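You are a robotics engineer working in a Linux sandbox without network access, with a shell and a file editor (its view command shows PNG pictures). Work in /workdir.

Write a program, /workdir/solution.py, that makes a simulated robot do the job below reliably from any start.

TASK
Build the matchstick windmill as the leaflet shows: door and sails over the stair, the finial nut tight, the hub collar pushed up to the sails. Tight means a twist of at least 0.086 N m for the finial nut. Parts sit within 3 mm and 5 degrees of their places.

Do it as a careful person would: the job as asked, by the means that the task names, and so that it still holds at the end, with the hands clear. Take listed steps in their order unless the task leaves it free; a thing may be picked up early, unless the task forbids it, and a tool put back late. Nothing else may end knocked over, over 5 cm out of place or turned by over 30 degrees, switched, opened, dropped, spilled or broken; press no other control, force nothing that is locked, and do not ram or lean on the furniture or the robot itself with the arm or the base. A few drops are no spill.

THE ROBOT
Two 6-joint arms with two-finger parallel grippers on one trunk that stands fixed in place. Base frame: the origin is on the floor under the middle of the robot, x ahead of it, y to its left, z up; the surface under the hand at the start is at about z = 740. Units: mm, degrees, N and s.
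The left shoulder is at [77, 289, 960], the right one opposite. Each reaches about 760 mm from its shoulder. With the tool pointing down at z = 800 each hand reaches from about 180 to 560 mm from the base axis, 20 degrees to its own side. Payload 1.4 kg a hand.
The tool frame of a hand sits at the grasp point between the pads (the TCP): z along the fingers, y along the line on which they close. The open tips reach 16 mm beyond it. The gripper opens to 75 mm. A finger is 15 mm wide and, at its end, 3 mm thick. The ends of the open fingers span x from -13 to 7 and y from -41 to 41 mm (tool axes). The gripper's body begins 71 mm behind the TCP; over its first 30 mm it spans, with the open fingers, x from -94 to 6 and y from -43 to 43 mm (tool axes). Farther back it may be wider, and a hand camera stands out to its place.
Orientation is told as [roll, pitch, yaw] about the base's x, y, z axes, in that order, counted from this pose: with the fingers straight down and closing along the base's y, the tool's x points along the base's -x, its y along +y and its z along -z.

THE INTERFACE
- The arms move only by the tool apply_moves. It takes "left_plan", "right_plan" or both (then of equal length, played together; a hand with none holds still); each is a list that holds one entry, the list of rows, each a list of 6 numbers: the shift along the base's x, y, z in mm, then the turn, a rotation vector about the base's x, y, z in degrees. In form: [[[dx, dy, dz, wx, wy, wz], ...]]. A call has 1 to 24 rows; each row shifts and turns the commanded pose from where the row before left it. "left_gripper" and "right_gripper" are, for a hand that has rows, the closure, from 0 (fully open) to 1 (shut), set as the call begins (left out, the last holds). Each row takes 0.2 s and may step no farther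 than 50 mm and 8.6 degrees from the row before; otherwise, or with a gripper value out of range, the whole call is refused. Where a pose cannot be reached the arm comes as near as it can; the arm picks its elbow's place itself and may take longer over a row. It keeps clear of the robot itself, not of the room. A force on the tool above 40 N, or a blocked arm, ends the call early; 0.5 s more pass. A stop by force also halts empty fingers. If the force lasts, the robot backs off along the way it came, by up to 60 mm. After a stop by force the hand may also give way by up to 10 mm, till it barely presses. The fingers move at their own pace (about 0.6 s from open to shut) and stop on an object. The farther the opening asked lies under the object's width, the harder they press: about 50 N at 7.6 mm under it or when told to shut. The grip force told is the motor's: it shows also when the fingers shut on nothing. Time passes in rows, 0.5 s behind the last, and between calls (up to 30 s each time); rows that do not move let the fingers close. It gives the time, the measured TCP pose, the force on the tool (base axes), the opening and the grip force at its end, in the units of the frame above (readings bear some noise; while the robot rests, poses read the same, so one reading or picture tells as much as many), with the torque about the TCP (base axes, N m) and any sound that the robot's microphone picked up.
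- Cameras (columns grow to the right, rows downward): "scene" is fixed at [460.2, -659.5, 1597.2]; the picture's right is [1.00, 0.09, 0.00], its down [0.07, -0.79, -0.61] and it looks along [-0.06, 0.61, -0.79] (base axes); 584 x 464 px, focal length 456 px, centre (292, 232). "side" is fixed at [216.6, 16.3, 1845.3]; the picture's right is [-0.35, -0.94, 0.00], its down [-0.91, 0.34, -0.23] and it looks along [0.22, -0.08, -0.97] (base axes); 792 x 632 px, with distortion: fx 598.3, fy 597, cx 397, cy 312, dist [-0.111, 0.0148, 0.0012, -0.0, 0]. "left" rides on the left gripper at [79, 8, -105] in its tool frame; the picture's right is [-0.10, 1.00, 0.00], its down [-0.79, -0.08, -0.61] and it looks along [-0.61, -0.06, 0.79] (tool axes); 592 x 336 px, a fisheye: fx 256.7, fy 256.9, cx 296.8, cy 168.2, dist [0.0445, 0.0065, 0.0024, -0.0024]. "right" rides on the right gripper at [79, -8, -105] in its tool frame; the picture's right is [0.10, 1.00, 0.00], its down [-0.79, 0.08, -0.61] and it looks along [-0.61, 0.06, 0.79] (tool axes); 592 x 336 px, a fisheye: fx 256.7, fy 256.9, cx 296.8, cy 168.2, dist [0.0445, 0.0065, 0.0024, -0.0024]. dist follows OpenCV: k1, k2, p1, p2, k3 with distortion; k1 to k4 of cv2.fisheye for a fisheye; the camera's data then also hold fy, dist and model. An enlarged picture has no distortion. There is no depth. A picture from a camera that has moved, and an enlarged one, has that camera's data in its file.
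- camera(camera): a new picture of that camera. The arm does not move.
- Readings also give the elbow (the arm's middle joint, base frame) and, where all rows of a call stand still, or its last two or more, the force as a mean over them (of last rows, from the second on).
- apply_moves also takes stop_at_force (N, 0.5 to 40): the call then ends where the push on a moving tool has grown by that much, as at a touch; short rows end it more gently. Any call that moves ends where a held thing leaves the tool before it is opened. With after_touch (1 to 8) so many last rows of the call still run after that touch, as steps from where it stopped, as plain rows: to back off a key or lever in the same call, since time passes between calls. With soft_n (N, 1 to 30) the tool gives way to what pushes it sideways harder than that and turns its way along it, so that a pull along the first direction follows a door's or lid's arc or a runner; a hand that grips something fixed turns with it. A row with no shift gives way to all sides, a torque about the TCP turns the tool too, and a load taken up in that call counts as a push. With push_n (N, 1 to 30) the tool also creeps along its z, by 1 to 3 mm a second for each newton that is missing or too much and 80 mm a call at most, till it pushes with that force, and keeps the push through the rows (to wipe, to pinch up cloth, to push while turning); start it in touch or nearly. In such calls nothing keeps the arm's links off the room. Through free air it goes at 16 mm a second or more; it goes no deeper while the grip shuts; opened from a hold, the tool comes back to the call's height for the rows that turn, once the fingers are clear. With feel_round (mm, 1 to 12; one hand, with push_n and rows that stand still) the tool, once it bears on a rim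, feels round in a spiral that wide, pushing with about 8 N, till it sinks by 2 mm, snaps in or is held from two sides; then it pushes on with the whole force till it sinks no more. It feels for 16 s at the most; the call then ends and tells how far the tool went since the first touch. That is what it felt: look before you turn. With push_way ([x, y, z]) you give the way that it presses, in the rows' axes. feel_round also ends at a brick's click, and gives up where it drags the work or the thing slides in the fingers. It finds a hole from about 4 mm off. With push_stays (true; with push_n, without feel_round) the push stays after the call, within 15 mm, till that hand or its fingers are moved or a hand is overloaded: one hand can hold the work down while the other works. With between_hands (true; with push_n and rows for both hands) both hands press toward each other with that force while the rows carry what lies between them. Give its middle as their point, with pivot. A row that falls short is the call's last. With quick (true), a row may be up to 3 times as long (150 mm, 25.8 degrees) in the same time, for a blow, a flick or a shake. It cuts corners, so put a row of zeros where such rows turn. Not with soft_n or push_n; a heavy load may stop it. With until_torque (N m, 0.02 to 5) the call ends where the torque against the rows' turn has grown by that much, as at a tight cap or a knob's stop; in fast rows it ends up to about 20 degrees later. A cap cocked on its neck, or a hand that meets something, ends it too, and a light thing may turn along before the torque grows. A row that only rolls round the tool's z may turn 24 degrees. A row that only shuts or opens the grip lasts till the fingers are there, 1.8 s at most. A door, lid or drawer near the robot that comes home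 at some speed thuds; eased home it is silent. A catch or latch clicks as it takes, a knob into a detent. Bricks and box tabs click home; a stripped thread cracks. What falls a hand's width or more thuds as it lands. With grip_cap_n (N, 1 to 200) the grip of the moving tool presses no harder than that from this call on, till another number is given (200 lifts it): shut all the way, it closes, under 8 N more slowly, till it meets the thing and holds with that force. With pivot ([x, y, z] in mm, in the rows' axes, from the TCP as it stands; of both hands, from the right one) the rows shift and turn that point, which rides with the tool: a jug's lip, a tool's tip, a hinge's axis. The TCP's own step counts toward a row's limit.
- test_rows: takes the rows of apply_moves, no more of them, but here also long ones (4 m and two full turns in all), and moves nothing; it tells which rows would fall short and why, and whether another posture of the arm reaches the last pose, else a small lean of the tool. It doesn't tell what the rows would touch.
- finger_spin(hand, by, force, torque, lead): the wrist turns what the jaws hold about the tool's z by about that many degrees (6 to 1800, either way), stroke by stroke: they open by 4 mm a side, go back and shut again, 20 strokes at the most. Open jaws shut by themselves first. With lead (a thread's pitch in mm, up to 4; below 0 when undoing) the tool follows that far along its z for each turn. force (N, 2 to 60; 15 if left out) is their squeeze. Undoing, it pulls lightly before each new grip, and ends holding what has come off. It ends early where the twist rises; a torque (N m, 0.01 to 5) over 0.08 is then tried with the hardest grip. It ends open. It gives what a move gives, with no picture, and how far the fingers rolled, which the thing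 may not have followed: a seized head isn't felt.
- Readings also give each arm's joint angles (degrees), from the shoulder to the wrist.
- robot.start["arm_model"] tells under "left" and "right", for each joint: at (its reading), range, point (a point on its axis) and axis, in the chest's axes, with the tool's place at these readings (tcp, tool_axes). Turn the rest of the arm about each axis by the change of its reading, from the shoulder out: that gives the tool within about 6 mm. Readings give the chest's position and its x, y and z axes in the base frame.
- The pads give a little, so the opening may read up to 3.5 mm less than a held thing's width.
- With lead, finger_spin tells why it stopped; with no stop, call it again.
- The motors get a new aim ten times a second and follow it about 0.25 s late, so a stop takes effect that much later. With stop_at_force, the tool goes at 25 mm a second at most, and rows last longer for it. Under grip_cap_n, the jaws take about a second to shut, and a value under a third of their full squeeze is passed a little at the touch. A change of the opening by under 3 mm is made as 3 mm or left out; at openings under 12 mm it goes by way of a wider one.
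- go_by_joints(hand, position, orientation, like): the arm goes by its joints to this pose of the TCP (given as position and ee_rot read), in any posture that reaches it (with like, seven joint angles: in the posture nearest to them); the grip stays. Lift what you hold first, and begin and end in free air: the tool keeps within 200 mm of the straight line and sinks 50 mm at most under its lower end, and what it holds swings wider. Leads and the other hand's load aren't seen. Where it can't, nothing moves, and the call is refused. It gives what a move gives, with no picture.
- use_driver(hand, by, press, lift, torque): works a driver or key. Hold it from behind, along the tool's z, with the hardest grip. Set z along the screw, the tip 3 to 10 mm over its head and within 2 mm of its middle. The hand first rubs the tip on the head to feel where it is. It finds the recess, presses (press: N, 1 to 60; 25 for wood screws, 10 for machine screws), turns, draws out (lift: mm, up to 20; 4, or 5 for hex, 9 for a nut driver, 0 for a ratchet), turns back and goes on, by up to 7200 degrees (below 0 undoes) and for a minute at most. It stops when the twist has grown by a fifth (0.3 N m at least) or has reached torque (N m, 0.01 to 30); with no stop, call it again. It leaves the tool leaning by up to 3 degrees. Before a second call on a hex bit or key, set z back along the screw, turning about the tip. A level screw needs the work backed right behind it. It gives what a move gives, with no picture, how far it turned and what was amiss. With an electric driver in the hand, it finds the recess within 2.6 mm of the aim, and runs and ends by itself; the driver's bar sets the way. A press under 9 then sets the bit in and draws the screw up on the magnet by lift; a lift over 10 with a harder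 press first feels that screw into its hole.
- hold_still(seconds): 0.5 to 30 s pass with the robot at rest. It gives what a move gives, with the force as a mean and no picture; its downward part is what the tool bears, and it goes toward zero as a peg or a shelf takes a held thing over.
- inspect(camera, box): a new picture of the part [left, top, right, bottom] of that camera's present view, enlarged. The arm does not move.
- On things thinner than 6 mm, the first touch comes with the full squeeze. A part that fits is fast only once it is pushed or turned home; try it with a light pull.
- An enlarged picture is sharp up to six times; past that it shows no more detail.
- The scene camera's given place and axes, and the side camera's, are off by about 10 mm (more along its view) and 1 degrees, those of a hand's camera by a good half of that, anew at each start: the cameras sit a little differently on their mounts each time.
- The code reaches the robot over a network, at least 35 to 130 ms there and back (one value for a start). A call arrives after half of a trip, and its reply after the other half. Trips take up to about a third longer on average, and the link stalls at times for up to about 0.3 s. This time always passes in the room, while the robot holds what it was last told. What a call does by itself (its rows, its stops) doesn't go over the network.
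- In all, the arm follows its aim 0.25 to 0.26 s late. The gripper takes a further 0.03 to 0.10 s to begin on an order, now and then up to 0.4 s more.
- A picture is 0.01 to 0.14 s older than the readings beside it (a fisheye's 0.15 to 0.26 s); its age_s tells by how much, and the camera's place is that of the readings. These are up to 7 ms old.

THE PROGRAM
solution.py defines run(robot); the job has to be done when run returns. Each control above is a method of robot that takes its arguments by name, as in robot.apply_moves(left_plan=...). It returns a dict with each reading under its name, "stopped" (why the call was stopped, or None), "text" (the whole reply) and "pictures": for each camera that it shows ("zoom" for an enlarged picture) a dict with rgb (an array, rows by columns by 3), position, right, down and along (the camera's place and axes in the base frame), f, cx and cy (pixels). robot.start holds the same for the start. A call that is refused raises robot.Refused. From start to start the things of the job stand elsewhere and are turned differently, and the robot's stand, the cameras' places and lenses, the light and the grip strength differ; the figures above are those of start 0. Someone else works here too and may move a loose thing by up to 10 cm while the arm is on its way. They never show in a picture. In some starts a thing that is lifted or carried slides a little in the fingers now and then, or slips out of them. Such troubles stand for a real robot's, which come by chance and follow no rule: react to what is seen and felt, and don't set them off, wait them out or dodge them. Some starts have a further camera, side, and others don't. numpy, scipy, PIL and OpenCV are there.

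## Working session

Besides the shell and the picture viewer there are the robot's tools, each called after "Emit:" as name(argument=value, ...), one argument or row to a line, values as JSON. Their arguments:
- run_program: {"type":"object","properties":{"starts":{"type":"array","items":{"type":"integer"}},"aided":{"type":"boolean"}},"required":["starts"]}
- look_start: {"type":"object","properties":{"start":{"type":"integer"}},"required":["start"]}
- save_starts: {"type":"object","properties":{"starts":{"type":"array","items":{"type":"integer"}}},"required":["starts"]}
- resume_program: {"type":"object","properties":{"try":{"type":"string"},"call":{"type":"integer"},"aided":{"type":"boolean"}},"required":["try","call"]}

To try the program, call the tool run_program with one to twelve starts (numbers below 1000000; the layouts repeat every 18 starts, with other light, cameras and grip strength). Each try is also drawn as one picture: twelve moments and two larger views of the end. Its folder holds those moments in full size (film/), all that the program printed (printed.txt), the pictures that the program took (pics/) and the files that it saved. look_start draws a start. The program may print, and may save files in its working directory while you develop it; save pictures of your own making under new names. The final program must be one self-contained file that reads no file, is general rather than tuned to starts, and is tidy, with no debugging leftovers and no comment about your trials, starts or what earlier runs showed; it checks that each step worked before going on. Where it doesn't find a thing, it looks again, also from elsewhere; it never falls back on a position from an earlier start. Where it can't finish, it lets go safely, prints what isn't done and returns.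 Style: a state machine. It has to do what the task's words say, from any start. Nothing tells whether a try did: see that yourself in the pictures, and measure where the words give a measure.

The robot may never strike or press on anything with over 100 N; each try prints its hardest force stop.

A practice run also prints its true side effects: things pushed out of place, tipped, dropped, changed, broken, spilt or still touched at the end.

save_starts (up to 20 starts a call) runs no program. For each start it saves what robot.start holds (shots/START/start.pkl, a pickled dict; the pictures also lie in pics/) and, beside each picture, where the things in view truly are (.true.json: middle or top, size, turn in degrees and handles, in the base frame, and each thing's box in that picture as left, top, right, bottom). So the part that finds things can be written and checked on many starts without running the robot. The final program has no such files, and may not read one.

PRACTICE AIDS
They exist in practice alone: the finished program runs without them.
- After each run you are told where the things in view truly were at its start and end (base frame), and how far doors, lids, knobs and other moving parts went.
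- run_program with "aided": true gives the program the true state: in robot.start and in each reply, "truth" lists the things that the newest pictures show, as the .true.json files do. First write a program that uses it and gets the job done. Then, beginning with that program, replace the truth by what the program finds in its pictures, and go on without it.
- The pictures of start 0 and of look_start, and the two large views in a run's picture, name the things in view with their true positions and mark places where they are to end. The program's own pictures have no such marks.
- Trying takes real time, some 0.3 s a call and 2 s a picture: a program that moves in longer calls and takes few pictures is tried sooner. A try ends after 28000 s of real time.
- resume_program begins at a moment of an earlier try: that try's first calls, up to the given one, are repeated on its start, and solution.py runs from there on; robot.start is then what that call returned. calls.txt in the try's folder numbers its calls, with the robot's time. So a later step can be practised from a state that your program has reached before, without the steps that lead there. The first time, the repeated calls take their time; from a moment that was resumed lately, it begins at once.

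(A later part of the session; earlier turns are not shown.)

```bash
cd /workdir; cat src/h_scene.py; cat dev/exp.py
```

```text
from g_hand import *

# ----------------------------------------------------------------------------
# The scene: what stands where, and how the hands get round it
# ----------------------------------------------------------------------------

MAT_HEIGHT = 752.0
NEW_POSTURE = 12.0      # how many degrees the joints may turn before a camera's place has to be found anew
GROUND_ON_BOARD = shift(15, 0, 0)
TOWER_ON_GROUND = np.array([10.0, 0.0, 12.0])
MAT_COLOUR = np.array(SHADES[MAT][1]) / np.mean(SHADES[MAT][1])
# Steps that take a hand out of a tight place: up, toward the shoulder, and back along the fingers.
DETOURS = [(0, 0, 0), (30, 0, 0), (60, 20, 0), (0, 60, 0), (0, 0, 60), (110, 30, 0), (50, 110, 0), (110, -30, 30),
           (170, 60, 0), (130, 150, 0), (190, -20, 0), (240, 130, 0)]


def surroundings_solids():
    """Room to keep out of, from the board's middle: the leaflet behind it, the tools to its right."""
    leaflet = [(x + 0.35 * (z + 12), y, z) for x in (180, 500) for y in (-285, 230) for z in (-12, 330)]
    return [(np.array(leaflet, float), OTHER), box((48, 174), (-690, -478), (-12, 10), OTHER),
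            box((-185, 35), (-700, -535), (-12, 110), OTHER)]


class Scene:
    """Both hands and all that is known to stand on the table."""

    def __init__(self, robot):
        self.robot = robot
        self.hands = [Hand(robot, name) for name in SIDES]
        self.board = Body(Shape(board_solids(), 8), shift(450, 100, MAT_HEIGHT))
        self.ground = Body(Shape(ground_solids(), 3), None)
        self.ground.built = True
        self.holders = Body(Shape(holder_solids(), 4), None)
        self.surroundings = Body(Shape(surroundings_solids(), 200), None)
        self.unseen = Body(Shape([box(700, 1400, (-12, 140), OTHER)], 200), None)
        self.keep_out = [self.surroundings, self.unseen]
        self.set_board(self.board.pose)
        self.parts, self.random = [], np.random.default_rng(0)
        self.poor_eyes = []     # the cameras' places where the step at hand has failed

    def set_board(self, at):
        self.board.pose = self.holders.pose = self.surroundings.pose = self.unseen.pose = at
        self.ground.pose = at @ GROUND_ON_BOARD

    def standing(self, without=()):
        """The bodies that are known and not in a hand."""
        held = [hand.load.part for hand in self.hands if hand.load]
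        parts = [part for part in self.parts if part.pose is not None and part not in held]
        return [body for body in [self.board, self.ground, self.holders] + parts if body not in without]

    def presumed(self, without=()):
        """Parts that are not seen in their holders or on their seats, but might be there."""
        parts = [part for part in self.parts if part not in without]
        return ([Body(p.shape, self.board.pose @ p.holder) for p in parts if p.holder is not None and not p.in_holder]
                + [Body(p.shape, p.goal()) for p in parts if p.pose is None and p.handled and p.guide.built])

    def obstacles(self, without=()):
        return self.standing([self.board, *without]) + self.presumed(without)

    def next_part(self):
        return next((part for part in self.parts if not part.built), None)

    def built_on(self, body):
        return [part for part in self.parts if part.built and part.parent is body]

    def move(self, body, at):
        """Notes a new pose of the ground or a part; what is built on it goes along."""
        for part in self.built_on(body) if body.pose is not None else ():
            self.move(part, at @ inv(body.pose) @ part.pose)
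        body.pose = at

    def twist(self, angle):
        """A turn about the tower's axis."""
        return about(apply(self.ground.pose, TOWER_ON_GROUND), turn(Z, angle))

    def lean(self, push, height):
        """The tilt of the tower that shifts what is at a height by a level push."""
        foot = apply(self.ground.pose, TOWER_ON_GROUND) + 25 * unit(push)
        return about(foot, expm(np.cross(Z, push) / (height - foot[2])))

    def other(self, hand):
        return self.hands[self.hands[0] is hand]

    # Getting about

    def room(self, hand, tools, opening=None, carried=None, without=(), enough=25.0, brush=0.0, flare=0.0):
        """How far the arm keeps from everything at some tool poses.

        The tips count as higher over the mat by brush, and the fingers as thicker by flare for each mm behind them.
        """
        opening = hand.opening if opening is None else opening
        balls = gripper_balls(opening)
        balls[:, 3] += flare * np.clip(8 - balls[:, 2], 0, 70)
        if carried is not None:
            balls = np.vstack([balls, carried])
        centres, radii = link_balls(hand.side, tools)
        centres = np.concatenate([centres, apply(tools, balls[:, :3])], 1)
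        tips = np.r_[0 * radii, (balls[:, 2] > 5) * brush]
        radii = np.r_[radii, balls[:, 3]]
        return np.min([clearance(centres, radii, self.obstacles(without) + self.keep_out, enough),
                       clearance(centres + np.outer(tips, Z), radii, [self.board], enough),
                       body_room(hand.side, hand.model.joints(tools, rounds=0), opening)], 0)

    def arm_balls(self, hand, tools):
        balls = np.vstack([BODY_BALLS[[0, 3, 12, 15, 16, 18, -1]] + [0, 0, 0, 10], (-10, 0, -20, 55)])
        centres, radii = link_balls(hand.side, tools)
        return np.concatenate([centres, apply(tools, balls[:, :3])], -2), np.r_[radii, balls[:, 3]]

    def room_between_arms(self, hand, tools, other_tool=None):
        other = self.other(hand)
        theirs, their_radii = self.arm_balls(other, other.tool if other_tool is None else other_tool)
        ours, radii = self.arm_balls(hand, tools)
        return (norm(ours[:, :, None] - theirs) - radii[:, None] - their_radii).min((1, 2))

    def route(self, hand, goal, opening):
        """Corners, in joint readings, of a way to a pose that keeps clear of everything."""
        start, end = hand.q, hand.model.joints(goal)
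        carried = shape_balls(hand.load.part.shape, hand.load.pose) if hand.load else None

        def room_at(qs):
            tools = hand.model.true(np.array(qs))
            return np.minimum(self.room(hand, tools, opening, carried), self.room_between_arms(hand, tools))

        end_rooms = room_at([start, end])

        def free(a, b, margin):
            qs = np.vstack([a, joint_line(hand.side, a, b, min(margin + 4, 16))])
            away = [norm(forward(hand.side, qs)[:, :3, 3] - forward(hand.side, q)[:3, 3]) for q in (start, end)]
            needed = np.minimum(margin, np.minimum(*(r - 1.5 + 0.1 * d for r, d in zip(end_rooms, away))))
            return (room_at(qs[::4]) > needed[::4]).all() and (room_at(qs) > needed).all()

        def shifted(tool, step):
            return np.clip(hand.model.joints(shift(step) @ tool),
                           LOWEST + np.radians([4, 4, 18, 4, 4, 4]), HIGHEST - 4 * DEG)

        def detours(tool, own, margin):
            inward = unit((shoulder(hand.side) - tool[:3, 3]) * [1, 1, 0])
            steps = np.array(DETOURS) @ [Z, inward, -tool[:3, 2]]
            return [(norm(step), q) for step in steps for q in [shifted(tool, step) if step.any() else own]
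                    if free(own, q, margin)]

        rest = hand.model.joints(self.rest_pose(hand))
        for margin in (20, 10, 4):
            if free(start, end, margin):
                return [end]
            outs, ins = detours(hand.tool, start, margin), detours(goal, end, margin)
            for (_, a), (_, b) in sorted(itertools.product(outs, ins), key=lambda p: p[0][0] + p[1][0]):
                if free(a, b, margin):
                    return [a, b, end]
            a, b = (next((q for _, q in ways if free(q, rest, margin)), None) for ways in (outs, ins))
            if a is not None and b is not None:
                return [a, rest, b, end]

        def way_to_rest(own):
            """Tries random steps, each from the end of an earlier one, until the way to the rest pose is free."""
            ways = [[own]]
            for margin in np.linspace(12, 4, 200):
                way = ways[int(len(ways) * self.random.random() ** 0.5)]
                q = shifted(hand.model.true(way[-1]), self.random.normal(25 * Z, 40))
                if free(way[-1], q, margin):
                    ways.append(way + [q])
                    if free(q, rest, margin):
                        return ways[-1]
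            raise NoWay(f"the {hand.name} arm finds no free way")

        return way_to_rest(start) + [rest] + way_to_rest(end)[::-1]

    def travel(self, hand, goal, opening=None):
        """Takes a hand to a pose through free air, slowing toward the end; its fingers may be set on the way."""
        path = [hand.q]
        for corner in self.route(hand, goal, opening):
            if norm(corner - path[-1]) > 1e-6:
                path.extend(joint_line(hand.side, path[-1], corner, 26 if hand.load else 36))
        if opening is not None:
            hand.grip(opening)
        if len(path) > 1:
            hand.follow(path[1:-1] + [path[-1] + share * (path[-2] - path[-1]) for share in (0.4, 0.12, 0)])
        if not hand.in_step:
            hand.reset()

    def try_travel(self, hand, goal):
        """Travels to a pose if it is within reach and free; tells whether it was."""
        if slack(hand.model.joints(goal)) > 3 and min(self.room(hand, goal[None])[0],
                                                      self.room_between_arms(hand, goal[None])[0]) > 10:
            with contextlib.suppress(NoWay):
                self.travel(hand, goal)
                return True
        return False

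    def rest_pose(self, hand):
        return pose(tool_axes(hand.side * 25 * DEG, 10 * DEG), (235, hand.side * 400, 1010))

    def park(self, hand):
        if norm(gap(hand.tool, self.rest_pose(hand))[:3]) > 30:
            self.travel(hand, self.rest_pose(hand))

    def aimed(self, hand, point, distance, rot, off_axis=20.0, sideways=0.0):
        """The tool pose with axes rot that shows a point, from a distance, beside the fingers."""
        sight = hand.mount[:3, :3] @ turn(Y, sideways) @ [0, -np.sin(off_axis * DEG), np.cos(off_axis * DEG)]
        return pose(rot, point - (rot @ (distance * sight + hand.mount[:3, 3])[..., None])[..., 0])

    def viewpoints(self, hand, point, distances):
        """Tool poses within reach that show a point, and the camera's lines of sight."""
        heading, lean, roll, sideways, distance = np.stack(np.meshgrid(*map(np.radians, (
            range(-75, 76, 15), range(0, 61, 15), range(-60, 61, 30), (-38, 0, 38))), distances)).reshape(5, -1)
        axes = tool_axes(hand.bearing(point) + heading, lean, roll)
        tools = self.aimed(hand, point, distance[:, None], axes, sideways=sideways)
        q = hand.model.joints(tools, rounds=0)
        tools = tools[(slack(q) > 8) & (body_room(hand.side, q) > 22) & (tools[:, 2, 3] > MAT_HEIGHT + 60)]
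        return tools, point - (tools @ hand.mount)[:, :3, 3]

    def go_to_best(self, hand, tools, costs, points, subjects=()):
        """Takes a hand to the cheapest of some viewpoints that is free, where hiding some points costs more."""
        joints, cameras = hand.model.joints(tools, rounds=0), tools @ hand.mount
        eyes = cameras[:, :3, 3]
        sideways = (unit(points.mean(0) - eyes) * cameras[:, :3, 0]).sum(1)
        costs = costs + norm(joints - hand.q) / 8 + 3 * sideways ** 2
        for eye in self.poor_eyes:
            costs += 1.5 * np.exp(-(norm(eyes - eye) / 120) ** 2)
        order = np.argsort(costs)
        order = order[self.room_between_arms(hand, tools[order]) > 35][:400]
        screens, ranked = self.standing(subjects) + self.other(hand).outline(), []
        batches = np.split(order, range(20, len(order), 20)) if len(order) else []
        for _ in range(8):
            while batches and (len(ranked) < 6 or costs[batches[0][0]] < min(ranked)[0]):
                batch = batches.pop(0)
                for k in batch[self.room(hand, tools[batch]) > 22]:
                    depth = cast(eyes[k], unit(points - eyes[k]), screens + hand.arm(joints[k])[:3])[0]
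                    ranked.append((costs[k] + 6 * np.mean(depth < norm(points - eyes[k]) - 3), k))
            if not ranked:
                break
            best = min(ranked)[1]
            with contextlib.suppress(NoWay):
                return self.travel(hand, tools[best])
            ranked = [(cost, k) for cost, k in ranked if norm((joints[k] - joints[best])[:5]) > 20 * DEG]
        raise NoWay(f"the {hand.name} hand finds no place to look from")

    def look_along(self, hand, point, radius, sight, distance=380):
        """Takes a view of a patch of the table, as nearly as may be along a line of sight."""
        tools, sights = self.viewpoints(hand, point, (distance, distance + 50))
        ring = point + 0.8 * radius * turn(Z, np.arange(8) * 45 * DEG)[:, 0]
        costs = 4 * norm(unit(sights) - unit(sight)) + norm(sights) / 300
        self.go_to_best(hand, tools, costs, np.vstack([point, ring]), [self.ground, self.holders])
        return self.look(hand, point, radius)

    def face(self, hand, points, subjects, distances, aside):
        """Puts a hand where its camera sees some points from the front, by an angle toward its own side."""
        tools, sights = self.viewpoints(hand, points.mean(0), distances)
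        wanted = turn(Z, -hand.side * aside) @ (0.87, 0, -0.5)
        self.go_to_best(hand, tools, 4 * norm(unit(sights) - wanted) + norm(sights) / 300, points, subjects)

    def watch(self, hand, points, subjects, sweep=()):
        """Puts a hand where its camera sees some points across the line of sight of the other hand's.

        It keeps clear of the poses through which the other hand is going to sweep.
        """
        other, middle = self.other(hand), points.mean(0)
        theirs = unit(middle - (other.tool @ other.mount)[:3, 3])
        tools, sights = self.viewpoints(hand, middle, (230, 290, 360, 440, 530))
        costs = (unit(sights) @ theirs) ** 2 * 3 + (norm(sights) / 330) ** 2 + (unit(sights)[:, 2] + 0.42) ** 2 * 8
        for tool in sweep:
            clear = self.room_between_arms(hand, tools, tool) > 35
            tools, costs = tools[clear], costs[clear]
        self.go_to_best(hand, tools, costs, points, subjects)

    # Looking

    def bodies(self, without=()):
        """All parts and fixtures where they are, held ones too."""
        held = [Body(h.load.part.shape, h.tool @ h.load.pose) for h in self.hands
                if h.load and h.load.part not in without]
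        return self.standing(without) + held

    def look(self, hand, point, radius, strained=False):
        """A view of a ball in the room, with the camera's place checked against the mat or else the mill.

        An arm that presses on something is bent beyond its readings, so nothing is learnt from it.
        """
        view = self.picture(hand, point, radius)
< truncated lines 280-334 >
...h, 8))):
            if not fits or fits[0][0].share < 0.72 and fits[0][0].expected > 100 and len(hand.model.sightings) > 2:
                view.pose = expected
                fits.append((fit_camera(view, widening * doubt, self.board, [self.ground], others, distance), widening))
        fit, widening = max(fits, key=lambda option: option[0].count - option[1] / 4)
        view.pose = fit.pose
        slip = Grid(view, self.board, others + [self.ground] + view.screens).slip(view)
        if slip.any():
            note('slip', slip)  #dev
            view.pose = shift(slip) @ view.pose
            fit = fit_camera(view, spread(1.5, 0.3), self.board, [self.ground], others, 1.5)
        view.fit = fit  #dev
        if fit.share < 0.65 or fit.count < 100:
            view.pose = expected
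            return False
        view.pose, view.doubt = fit.pose, widening * doubt
        if learn:
            hand.model.learn(hand.q, hand.play, view.tool, carried(fit.doubt, -lever))
        view.doubt = np.linalg.inv(np.linalg.inv(fit.doubt) / 4 + np.linalg.inv(view.doubt))
        view.screens[0].pose = view.tool
        return True

    def balance(self, hand, view, others):
        """Sets the camera's colour gains so that the mat has its known colour."""
        uv = np.stack(np.meshgrid(*(np.linspace(20, n - 20, 16) for n in view.size)), -1).reshape(-1, 2)
        uv = uv[view.cast(uv, [self.board] + others + view.screens)[1] == MAT]
        if len(uv) > 40:
            rgb = sample(cv2.blur(np.float32(view.rgb), (7, 7)), uv)
            seen = np.median(rgb / (rgb.mean(1, keepdims=True) + 1), 0)
            hand.balanced += 1
            hand.gain = hand.gain * np.clip(MAT_COLOUR / seen * seen.mean(), 0.87, 1.15) ** max(1 / hand.balanced, 0.3)
            view.develop(hand.gain)

    def measure_mount(self, hand):
        """Finds how the camera sits on the hand from a picture of the open fingers."""
        view = hand.picture(apply(hand.tool, (0, 0, 0)), 72)
        view.pose, view.screens = view.mount, []
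        shape = Shape(finger_solids(hand.opening)[:4], 1.5)
        view.screens = [Body(Shape([box((-94, 8), 130, (-100, -42), BLACK)], 200), np.eye(4))]
        fit = fit_shape(shape, np.eye(4), spread(8, 0.5), [view], [], 9)
        if fit.share > 0.45:
            hand.mount_error, hand.mount_known = inv(fit.pose) @ hand.mount_error, True
        return fit

    def ground_in(self, view):
        """The outline in a view of the green ground and, roughly, its middle in the room; or None."""
        red, green, blue = np.moveaxis(cv2.GaussianBlur(np.float32(view.rgb), (0, 0), 2), 2, 0)
        green = (green > 1.06 * np.maximum(red, blue) + 2).astype(np.uint8)
        best, least = None, 0.55
        for outline in cv2.findContours(green, cv2.RETR_EXTERNAL, cv2.CHAIN_APPROX_NONE)[0]:
            outline = outline[:, 0].astype(float)
            if len(outline) > 80 and view.shows(outline).all():
                flat = view.on_plane(outline, MAT_HEIGHT + GROUND_SIZE[2])[:, :2].astype(np.float32)
                middle, sides, _ = cv2.minAreaRect(flat)
                unlike = (np.abs(np.log((np.sort(sides) + 1) / GROUND_SIZE[1::-1])).max()
                          + 1 - cv2.contourArea(flat) / (np.prod(sides) + 1))
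                if unlike < least:
                    best, least = (outline, np.r_[middle, MAT_HEIGHT + GROUND_SIZE[2]]), unlike
        return best

    def views_of_ground(self, hand):
        """Looks for the ground, first where the board is taken to be and then all round."""
        for aside in ((0, 0), (0, 160), (0, -160), (-110, 0), (90, 0), (-110, 200), (-110, -200)):
            point = self.ground.pose[:3, 3] + (*aside, 0)
            tools = self.aimed(hand, point, 380, tool_axes(hand.bearing(point), np.radians([15, 30, 45])), 18)
            if any(self.try_travel(hand, tool) for tool in tools):
                if not hand.mount_known:
                    self.measure_mount(hand)
                found = self.ground_in(hand.picture(point, 330))
                view = found and hand.picture(found[1], 170)
                if view and (found := self.ground_in(view)):
                    yield view, *found

    def align_with_ground(self, hand, view, outline):
        """Moves a view's camera, within its doubt, until an outline in it lies on the ground's."""
        start, top = view.pose, self.ground.pose[:3, 3] + GROUND_SIZE * Z
        lever = start[:3, 3] - hand.tool[:3, 3]
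        root = np.linalg.cholesky(carried(hand.model.uncertainty(hand.q, hand.play), lever))

        def misses(x):
            view.pose = moved(start, root @ x)
            flat = view.on_plane(outline[::len(outline) // 60], top[2]) - top
            return np.r_[(np.abs(flat) - GROUND_SIZE / 2)[:, :2].max(1) / 5, x]

        misses(least_squares(misses, np.zeros(6), loss="soft_l1").x)
        view.screens[0].pose = view.tool

    def calibrate(self, hand):
        """Ties a hand's readings to the board, from pictures of the ground taken in several postures."""
        for view, outline, middle in self.views_of_ground(hand):
            if hand is self.hands[0]:
                self.set_board(shift(*middle[:2], MAT_HEIGHT) @ inv(GROUND_ON_BOARD))
            self.align_with_ground(hand, view, outline)
            if self.place_camera(hand, view, 10):
                break
        else:
            raise Trouble(f"the {hand.name} camera does not find the ground")
        point = self.ground.pose[:3, 3] + GROUND_SIZE * Z
        for aside, lean, roll in ((0, 20, 0), (0, 40, 0), (30, 35, 0), (-30, 35, 0), (0, 30, 50), (0, 30, -50)):
            axes = tool_axes(hand.bearing(point) + aside * DEG, lean * DEG, roll * DEG)
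            if self.try_travel(hand, self.aimed(hand, point, 330, axes)):
                self.place_camera(hand, self.picture(hand, point, 120), 6)
import sys,os,pickle,time,re,builtins,traceback; sys.path[:0]=[os.environ.get('SRC','/workdir/src'),'/workdir/dev']
from n_job import *
import truth as TR
np.set_printoptions(precision=1, suppress=True, linewidth=170)
def fmt(g): return '[%.1f %.1f %.1f|%.1f %.1f %.1f]'%(*g[:3],*(g[3:]/DEG))
KNOWN=re.compile(r'^(t:|left_|right_|chest |(left|right) joints allow|stops so far)')
class G: offline=False; rec=None; log=None; job=None; t0=time.time(); stop=None; pics=True; last=None; ev=[]
def w(*a):
    if G.log is None: G.log=open('log.txt','w',buffering=1) if '/runs/' in os.getcwd() else sys.stdout
    print(G.rec.n if G.rec else '',*a,file=G.log)
class Rec:
    def __init__(s,robot,n=0): s.robot=robot; s.n=n; s.start=robot.start; s.Refused=robot.Refused; G.rec=s
    def __getattr__(s,name):
        f=getattr(s.robot,name)
        def call(**k):
            r=f(**k); s.n+=1; s.last=r
            if not G.offline:
                os.makedirs('r',exist_ok=True); d=dict(r); d['pictures']={c:dict(p,rgb=cv2.imencode('.png',np.asarray(p['rgb']),[16,1])[1]) for c,p in r.get('pictures',{}).items()}
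                pickle.dump((name,k,d),open('r/%04d.pkl'%s.n,'wb'))
                if name=='apply_moves':
                    h='left' if 'left_plan' in k else 'right'; F=np.array(r[h+'_ft_force'])
                    if norm(F)>14: w('  <force>',h,F)
            x=[l for l in r['text'].split('\n') if l.strip() and not KNOWN.match(l)]
            if name not in('inspect','camera') and (x or r['stopped']): w('  <%s> %s'%(name,' '.join(x)[:170]))
            return r
        return call
def overlay(view,bodies,others,name):
    if not G.pics or not G.rec: return
    im=view.rgb.copy(); e=Edges(view,bodies,list(others)+view.screens)
    for u in view.project(e.points): cv2.circle(im,tuple((u*8).round().astype(int)),5,(0,255,255),-1,cv2.LINE_AA,3)
    o='/workdir/tmp/o' if G.offline else 'o'; os.makedirs(o,exist_ok=True); cv2.imwrite(o+'/%04d_%s.jpg'%(G.rec.n,name),im[::-1,::-1,::-1],[1,80])
def cams(V): return 'cam '+' '.join('%.2f/%d'%(v.fit.share,v.fit.count) for v in V)
class Done(Exception): pass
def snapshot(job):
    S=job.scene; P=job.parts
    H=[{k:v for k,v in h.__dict__.items() if k not in('robot','load','lens','reply')} for h in S.hands]
    L=[h.load and (P.index(h.load.part),h.load.grasp,h.load.pose) for h in S.hands]
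    R=[{k:v for k,v in h.reply.items() if k!='pictures'} for h in S.hands]; m=job.move
    d=dict(H=H,L=L,R=R,lens=[h.lens for h in S.hands],board=S.board.pose,ground=S.ground.pose,P=[(p.pose,p.built,p.in_holder,p.last_place,p.handled) for p in P],done=job.done,n=G.rec.n,part=job.part and P.index(job.part),
           move=m and (S.hands.index(m.hand),m.grasp,(m.pick_opening,m.leave_opening),m.source,m.target,m.final))
    return d
def save(job,tag):
    d=snapshot(job); os.makedirs('ck',exist_ok=True)
    if not os.path.exists('ck/lens.pkl'): pickle.dump(d['lens'],open('ck/lens.pkl','wb'))
    del d['lens']; pickle.dump(d,open('ck/%04d_%s.pkl'%(G.rec.n,tag),'wb'))
class Fake:
    Refused=KeyError
    def __init__(s): s.start=pickle.load(open('/workdir/shots/0/start.pkl','rb'))
def load(run,n,robot=None,tag='*'):
    import glob; f=sorted(glob.glob(f'/workdir/runs/{run}/ck/{n:04d}_{tag}.pkl'),key=os.path.getmtime)[0]; d=pickle.load(open(f,'rb')); lens=pickle.load(open(f'/workdir/runs/{run}/ck/lens.pkl','rb'))
    job=Job(Fake()); restore(job,d,lens,robot)
    return job,getattr(job,f.split('_')[-1][:-4].replace('-','_'),None)
def restore(job,d,lens,robot):
    S=job.scene; P=job.parts; rec=robot and Rec(robot,d['n']); S.robot=rec or S.robot; G.job=job
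    for h,x,l,r,le in zip(S.hands,d['H'],d['L'],d['R'],lens):
        h.__dict__.update(x); h.robot=rec; h.reply=r; h.lens=le; h.load=l and Load(P[l[0]],l[1],l[2])
    S.set_board(d['board']); S.ground.pose=d['ground']; job.done=d['done']; job.part=None if d['part'] is None else P[d['part']]
    if 'survey' in job.done: S.keep_out=[S.surroundings]
    for p,x in zip(P,d['P']):
        p.pose,p.built,p.in_holder,p.last_place=x[:4]; p.handled=x[4] if len(x)>4 else p.built; p.in_holder=p.in_holder and p.pose is not None
        if p.handled: p.holder=None
    m=d['move']; job.move=m and Move(*([] if 'src_041' in os.environ.get('SRC','') else [job.part]),S.hands[m[0]],*m[1:])
def note(kind,*a):
    S=G.job and G.job.scene
    if kind=='state':
        job,st=a; G.job=job; n=st.__name__
        if n!='choose':
            w('==',n,job.part.name if job.part else '','%.0fs'%(time.time()-G.t0)); G.last=n
            if G.rec and not G.offline: save(job,n.replace('_','-'))
        if G.stop and G.stop(job,n): raise Done
    elif kind=='trouble':
        isinstance(a[0],(ValueError,IndexError)) and print('BUG',traceback.format_exception(a[0])[-2:])
        tb=traceback.extract_tb(a[0].__traceback__); w('!!',a[0],'<'.join(t.name for t in tb[::-1][:5])); G.ev.append('%d %s: %s'%(G.rec.n,G.last,str(a[0])[:70]))
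    elif kind=='seen':
        p,s=a; w(' seen',p.name,(p.centre-S.board.pose[:3,3]) if S else '','up',p.pose[2,:3].round(2).tolist(),'s%.2f c%.1f lead %.1f n%d'%(s.share,s.colour,s.lead,len(s.evidence)))
        if S: overlay(s.evidence[0].view,[p],S.bodies([p]),'seen_'+p.name[:4])
    elif kind=='confirm':
        p,s=a; w(' confirm',fmt(gap(p.pose,s.pose)),'s%.2f c%.1f'%(s.share,s.colour),cams([s.evidence[0].view])); overlay(s.evidence[0].view,[Body(p.shape,s.pose)],S.bodies([p]),'confirm_'+p.name[:4])
    elif kind=='load':
        p,s,at,n=a; w(' load',fmt(gap(at,s.pose)),'s%.2f c%.1f n%d'%(s.share,s.colour,n),cams([e.view for e in s.evidence]))
        for k,e in enumerate(s.evidence): overlay(e.view,[Body(p.shape,s.pose)],S.bodies([p]),'load%d_'%k+p.name[:4])
    elif kind=='joint':
        p,at,F,V=a; H=[h for h in F if isinstance(h,Hand)]; f,g=F[p],F[p.parent]
        w(' joint own',fmt(gap(at,f.pose)),'%.2f'%f.share,'par',fmt(gap(p.parent.pose,g.pose)),'%.2f'%g.share,*['hand %s %.2f'%(fmt(gap(h.tool,F[h].pose)),F[h].share) for h in H],' '.join('%.1f'%F[b].share for b in F if b not in (p,p.parent,*H)))
        B=[Body(b.gripper().shape if b in H else b.shape,x.pose) for b,x in F.items()]
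        for k,v in enumerate(V):
            v=copy.copy(v); v.screens=[s for s in v.screens if s.shape not in [b.shape for b in B]]; overlay(v,B,S.standing(list(F)),'joint%d_'%k+p.name[:4])
    elif kind=='measured':
        p,st=a; R=p.parent.pose[:3,:3]; off=(apply(p.pose,p.mouth)-apply(p.skew()@p.goal(p.gate),p.mouth))@(p.skew()[:3,:3]@R); w('  rel%s'%('*' if st else ''),fmt(np.r_[off,gap(p.skew()@p.goal(),p.pose)[3:]]))
    elif kind=='mill':
        B,F,V=a; w(' mill',' '.join('%s %.1f/%.1f(%.1f)'%(p.name[:3],norm(apply(p.place(),p.shape.centre)-apply(f.pose,p.shape.centre)),p.apart(p.place(),f.pose)[1],f.share) for p,f in zip(B,F)),cams(V))
        for k,v in enumerate(V): overlay(v,[Body(p.shape,f.pose) for p,f in zip(B,F)],S.standing(B),'mill%d'%k)
    elif kind=='plan':
        pl,m=a; T=m.target@m.grasp.tool; w(' plan',''.join('LR'[h] for _,h,_ in pl.legs),'cost %.1f'%pl.cost,'w',m.grasp.width,'open',m.pick_opening,m.leave_opening,'lean %.0f'%(np.arccos(-T[2,2])/DEG),'q',(m.hand.model.joints(T)/DEG).round())
    elif kind=='bymill': a[0].expected and w(' bymill %.2f/%d'%(a[0].share,a[0].count),fmt(a[1]))
    elif kind=='missed': w(' missed',fmt(a[0]))
    elif kind=='seat': w(' seat %.1f aside %.1f abs'%a[1:],fmt(gap(a[0].place(),a[0].pose)))
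    else: w(' '+kind,*[round(float(x),1) if isinstance(x,(float,np.floating)) else x for x in a])
builtins.note=note
def start_no(): return int(re.search(r'start(\d+)',os.getcwd()).group(1))
def seed(S,i):
    T=TR.things(i); B=TR.board_of(T); Q=TR.poses(T,B,S.parts); off=S.board.pose@inv(shift(*B,752))
    for p in S.parts: p.pose=off@Q[p.name] if p.name in Q else None
def drive(robot,resume=None,stop=None,before=None):
    G.stop=stop
    try:
        if resume: job,state=load(*resume,robot)
        else: job=Job(Rec(robot)); state=None
        G.job=job
        if before: state=before(job) or state
        job.run(state)
    except Done: print('stopped at',G.last,job.part and job.part.name)
    except Exception: t=traceback.format_exc(); w(t); print(''.join(t.splitlines(True)[-5:]))
    print('calls',G.rec.n,'%.0fs'%(time.time()-G.t0))
class Replay:
    Refused=KeyError
    def __init__(s,run,n): s.run=run; s.n=n; s.start=None
    def __getattr__(s,name):
        def call(**k):
            s.n+=1; f=f'/workdir/runs/{s.run}/r/{s.n:04d}.pkl'
            if not os.path.exists(f) or s.n>G.until: raise Done
            nm,kk,d=pickle.load(open(f,'rb'))
            if nm!=name: print('diverged at',s.n,nm,name); raise Done
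            for p in d['pictures'].values(): p['rgb']=cv2.imdecode(p['rgb'],1)
            return d
        return call
def replay(run,n,until=1e9,state=None,stop=None,tag='*'):
    """runs the job offline from checkpoint n on the recorded replies"""
    G.offline=True; G.until=until; G.stop=stop; job,st=load(run,n,Replay(run,n),tag)
    try: job.run(getattr(job,state) if state else st)
    except Done: pass
    return job
```

```bash
cd /workdir; head -c 2500 runs/061_start106/log.txt; echo ......; grep -n "0286\|^ *28[5-9]\|^ *29[0-9]\|^ *30[0-9]" runs/061_start106/log.txt | cut -c1-260 | head -50; ls runs/061_start106/o | head -20
```

```text
0 == calibrate  14s
23  slip [ 0. 20.  0.]
30 == survey  70s
55  seen gallery [-165.   371.    11.7] up [-0.22, 0.03, 0.98] s0.77 c2.1 lead 13.5 n2
55  seen door tier [-130.8   13.2   20.4] up [-0.0, 0.0, 1.0] s0.93 c2.1 lead 7.4 n2
55  seen wide tier [100.2 191.1  20.5] up [-0.0, 0.0, 1.0] s0.95 c2.2 lead 49.1 n3
55  seen medium tier [-170.   153.7   15.4] up [0.26, 0.15, 0.96] s0.83 c1.4 lead 38.2 n3
55  seen head [  45.3 -169.4   28.5] up [-0.0, -0.01, 1.0] s0.88 c2.1 lead 52.8 n5
55  seen narrow tier [118.1 105.9  20.6] up [0.0, 0.0, 1.0] s0.92 c1.8 lead 58.6 n5
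55  seen roof [142.3 -81.8  11. ] up [-0.0, 0.03, 1.0] s0.95 c2.3 lead 81.3 n5
55  seen red sail [-101.9 -442.8   -3.6] up [0.93, 0.01, 0.38] s0.71 c0.9 lead 43.8 n1
55  seen wind shaft [ -73.3 -139.8    8. ] up [0.0, 1.0, -0.0] s0.95 c2.2 lead 28.9 n3
55  seen stair [-43.4 440.7  -5.4] up [0.0, 0.0, 1.0] s0.94 c2.2 lead 16.2 n1
55  seen hub collar [ -99.7 -369.9   10.9] up [0.0, 1.0, 0.0] s0.93 c1.3 lead 2.8 n2
55  seen finial nut [-173.8 -182.3    0.7] up [-0.0, 0.0, 1.0] s0.79 c2.1 lead 10.6 n2
55 == locate stair 140s
55 == make_room stair 140s
55 == plan stair 142s
55  plan L cost 11.2 w 24 open 30 40 lean 30 q [ 38.  28. 119.   5. 109.  36.]
55 == take stair 143s
60  confirm [1.1 0.8 -0.0|-0.0 0.0 -0.3] s0.92 c2.3 cam 0.85/41
62  missed [-0.8 0.4 1.1|0.1 -0.1 0.0]
63  closed 23.2 24
65  load [0.3 -0.2 -0.7|-0.2 0.7 0.5] s0.64 c1.5 n1 cam 0.86/70
65 == plan stair 164s
65  plan L cost 0.6 w 24 open None 40 lean 31 q [ 39.  27. 120.   4. 109.  35.]
65 == present stair 164s
71  joint own [0.4 -0.1 -0.5|-0.3 -0.6 0.6] 0.75 par [0.1 0.0 -0.0|0.0 0.0 0.0] 0.91 hand [-0.1 -0.0 -0.2|-0.0 0.0 0.0] 0.73 
71  load [0.4 0.1 -0.6|-0.1 -0.5 0.5] s0.75 c2.2 n1 cam 0.87/329 0.81/190
71  joint own [-0.0 -0.0 -0.0|-0.3 -0.2 0.6] 0.75 par [0.1 0.0 -0.0|0.0 0.0 0.1] 0.91 hand [-0.2 -0.0 -0.2|-0.0 0.0 0.0] 0.71 
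71   rel [1.2 -0.1 15.2|-0.4 -0.7 0.2]
71 == join stair 180s
74  joint own [-0.0 -0.1 0.0|-0.1 0.1 0.6] 0.74 par [0.1 0.0 -0.0|-0.0 0.0 -0.0] 0.91 hand [-0.2 -0.1 -0.2|0.0 -0.0 0.0] 0.76 
74   rel [-1.3 0.5 5.3|0.2 0.2 0.2]
77  peck 0.5 [-3.7  2.8  5.1]
80  joint own [0.4 -0.2 -0.2|0.1 -0.0 0.3] 0.72 par [0.1 0.0 -0.0|-0.0 0.0 0.0] 0.92 hand [-0.0 -0.1 0.4|0.1 0.1 -0.3] 0.71 
80   rel* [-0.1 -0.4 -3.9|0.1 -0.2 -0.6]
80  entered 3.9 0.5
83  joint own [-0.2 -0.2 0.2|-0.1 -0.2 0.4] 0.78 par [0.1 -0.0 -0.0|-0.0 -0.0 0.0] 0.92 hand [-0.1 -0.3 -0.1|0.0 0.0 -0.2] 0.68 
83   rel* [0.1 -0.6 -5.3|-0.2 -0.5 -0.3]
......
218:286  confirm [0.0 0.3 0.0|0.0 0.1 0.1] s0.81 c2.0 cam 0.77/262
219:287  missed [0.9 0.9 1.1|-0.4 0.1 0.1]
220:288  closed 39.1 40
221:290  load [0.5 -2.6 2.5|-1.2 0.8 1.0] s0.25 c0.8 n5 cam 0.69/188
222:290 == plan head 579s
223:290  plan R cost 5.3 w 40 open None 56 lean 40 q [ 53.  41.  62.  48. 119.  47.]
224:290 == present head 579s
225:297  bymill 0.83/328 [0.8 0.7 2.3|-0.1 -0.3 0.1]
226:297  joint own [1.4 0.2 -0.2|-0.2 -0.4 -0.1] 0.42 par [-0.2 -0.5 0.0|-0.6 -0.2 -0.6] 0.83 hand [0.3 0.1 -0.2|-0.0 0.1 0.0] 0.04 
227:297  joint own [1.3 0.1 -0.2|-0.2 -0.4 -0.1] 0.42 par [-0.4 -0.6 0.0|-0.7 -0.1 -0.7] 0.82 hand [0.2 -0.0 -0.2|-0.0 0.1 0.0] 0.03 
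228:297  load [3.4 0.6 -0.2|0.3 -0.3 0.2] s0.55 c1.6 n5 cam 0.89/91 0.33/72
229:297  joint own [0.6 0.4 -0.0|0.1 -0.2 -0.1] 0.49 par [0.1 -0.2 -0.1|-0.5 -0.2 -0.5] 0.84 hand [0.1 0.2 0.1|-0.0 0.1 0.0] 0.03 
230:297   rel [2.1 2.0 13.8|0.9 0.0 1.3]
231:297 == plan head 600s
232:297  plan R cost 5.7 w 40 open None 56 lean 40 q [ 53.  41.  61.  50. 120.  48.]
233:297 == present head 600s
234:302  joint own [0.7 -0.2 0.8|0.2 -0.1 -0.1] 0.47 par [0.2 0.1 -0.1|-0.1 -0.1 -0.1] 0.85 hand [0.3 -0.2 0.7|0.0 0.0 -0.0] 0.03 
235:302  joint own [0.8 -0.1 0.7|0.2 -0.1 -0.1] 0.46 par [0.4 0.2 -0.2|-0.1 -0.2 -0.1] 0.84 hand [0.3 -0.2 0.6|0.0 0.0 -0.0] 0.03 
236:302  load [-0.1 0.2 26.3|-179.5 -1.7 -1.0] s0.53 c1.6 n5 cam 0.93/85 0.42/88
237:302  joint own [0.3 0.0 -0.1|0.2 0.0 -0.0] 0.48 par [0.2 0.0 -0.0|-0.1 -0.1 -0.1] 0.85 hand [0.2 -0.3 0.7|0.0 0.1 -0.1] 0.02 
238:302   rel [-0.2 -0.4 40.4|-179.4 -0.4 -1.3]
239:302 == plan head 617s
240:302  plan RR cost 24.2 w 40 open None 56 lean 51 q [-11.  60.  73.  60.  40.  74.]
241:302 == set_down head 618s
242:305  load [-0.0 -0.6 2.0|0.7 -0.1 -0.1] s0.32 c1.0 n5 cam 0.83/307
0055_seen_door.jpg
0055_seen_fini.jpg
0055_seen_gall.jpg
0055_seen_head.jpg
0055_seen_hub .jpg
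0055_seen_medi.jpg
0055_seen_narr.jpg
0055_seen_red .jpg
0055_seen_roof.jpg
0055_seen_stai.jpg
0055_seen_wide.jpg
0055_seen_wind.jpg
0060_confirm_stai.jpg
0065_load0_stai.jpg
0071_joint0_stai.jpg
0071_joint1_stai.jpg
0071_load0_stai.jpg
0071_load1_stai.jpg
0074_joint0_stai.jpg
0074_joint1_stai.jpg
```

```bash
cd /workdir; export OMP_NUM_THREADS=1 OPENBLAS_NUM_THREADS=1; sed -n 276,338p src/h_scene.py; ls runs/061_start106/o | grep -E "^0(286|290|297|302)"; grep -n "hand \[" runs/061_start106/log.txt | awk '{print $1,$NF}' | head -0; python3 dev/m.py 2 700 runs/061_start106/o/0290_load0_head.jpg runs/061_start106/o/0297_joint0_head.jpg runs/061_start106/o/0297_joint1_head.jpg runs/061_start106/o/0286_confirm_head.jpg
```

```text
        An arm that presses on something is bent beyond its readings, so nothing is learnt from it.
        """
        view = self.picture(hand, point, radius)
        if self.place_camera(hand, view, learn=not strained):
            return view
        if not strained and hand.model.strayed(hand.q) > NEW_POSTURE:
            self.locate(hand)
        strayed = np.inf if strained else hand.model.strayed(hand.q)
        view.pose, lever = hand.tool @ view.mount, hand.tool[:3, :3] @ view.mount[:3, 3]
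        doubt = (3 + min(strayed, 10)) * ArmModel.SCATTER
        view.doubt = carried(doubt + 2 * (strayed > NEW_POSTURE) * hand.model.uncertainty(hand.q, hand.play), lever)
        if strayed > NEW_POSTURE and not strained and self.place_by_mill(view, view.doubt):
            hand.model.correct(hand.q, hand.play, view.tool)
        view.screens[0].pose = view.tool
        return view

    def place_by_mill(self, view, doubt):
        """Moves a view's camera to where the built parts say it is; tells whether they do."""
        built, expected = [part for part in self.parts if part.built], view.pose
        fit = fit_camera(view, doubt, None, built + [self.ground], self.bodies(built + [self.ground]), 6)
        note('bymill', fit, gap(expected @ inv(view.mount), view.tool))  #dev
        if fit.share > 0.5 and fit.count > 40:
            return True
        view.pose = expected
        return False

    def adopt(self, hands, views):
        """Takes over for the arms' models where a fit has put their cameras."""
        for hand, view in zip(hands, views):
            hand.model.correct(hand.q, hand.play, view.tool)

    def picture(self, hand, point, radius):
        view = hand.picture(point, radius)
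        view.screens += self.other(hand).outline()
        return view

    def locate(self, hand, reach=2.0):
        """Checks a camera's place from a wide picture of the mat where it sees the most of it."""
        camera = hand.tool @ hand.mount
        points = apply(self.board.pose, Grid.PIECES[::7, 2:])
        sights = points - camera[:3, 3]
        local = unit(sights) @ camera[:3, :3]
        shown = (local[:, 2] > 0.5) & (np.abs(local[:, 1]) < 0.55) & (unit(sights)[:, 2] < -0.35)
        screens = self.bodies([self.board]) + [hand.gripper()] + hand.arm()[:3] + self.other(hand).outline()
        shown[shown] = cast(camera[:3, 3], unit(sights[shown]), screens)[3] < 0
        if shown.sum() < 10:
            return False
        near = (local[shown] @ local[shown].T > np.cos(24 * DEG)) / norm(sights[shown]) ** 2
        middle = np.average(points[shown], 0, near[near.sum(1).argmax()])
        return self.place_camera(hand, self.picture(hand, middle, 0.5 * norm(middle - camera[:3, 3])), reach)

    def place_camera(self, hand, view, reach=2.0, learn=True):
        """Moves a view's camera to where the mat says it is, and teaches the arm's model that."""
        tool, others = hand.tool, self.bodies([self.board, self.ground])
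        self.balance(hand, view, others + [self.ground])
        lever, expected = view.pose[:3, 3] - tool[:3, 3], view.pose
        doubt, fits = carried(hand.model.uncertainty(hand.q, hand.play), lever), []
        for widening, distance in ((2 if learn else 8, reach), (40, max(reach, 8))):
            if not fits or fits[0][0].share < 0.72 and fits[0][0].expected > 100 and len(hand.model.sightings) > 2:
                view.pose = expected
                fits.append((fit_camera(view, widening * doubt, self.board, [self.ground], others, distance), widening))
        fit, widening = max(fits, key=lambda option: option[0].count - option[1] / 4)
0286_confirm_head.jpg
0290_load0_head.jpg
0297_joint0_head.jpg
0297_joint1_head.jpg
0297_load0_head.jpg
0297_load1_head.jpg
0302_joint0_head.jpg
0302_joint1_head.jpg
0302_load0_head.jpg
0302_load1_head.jpg
```

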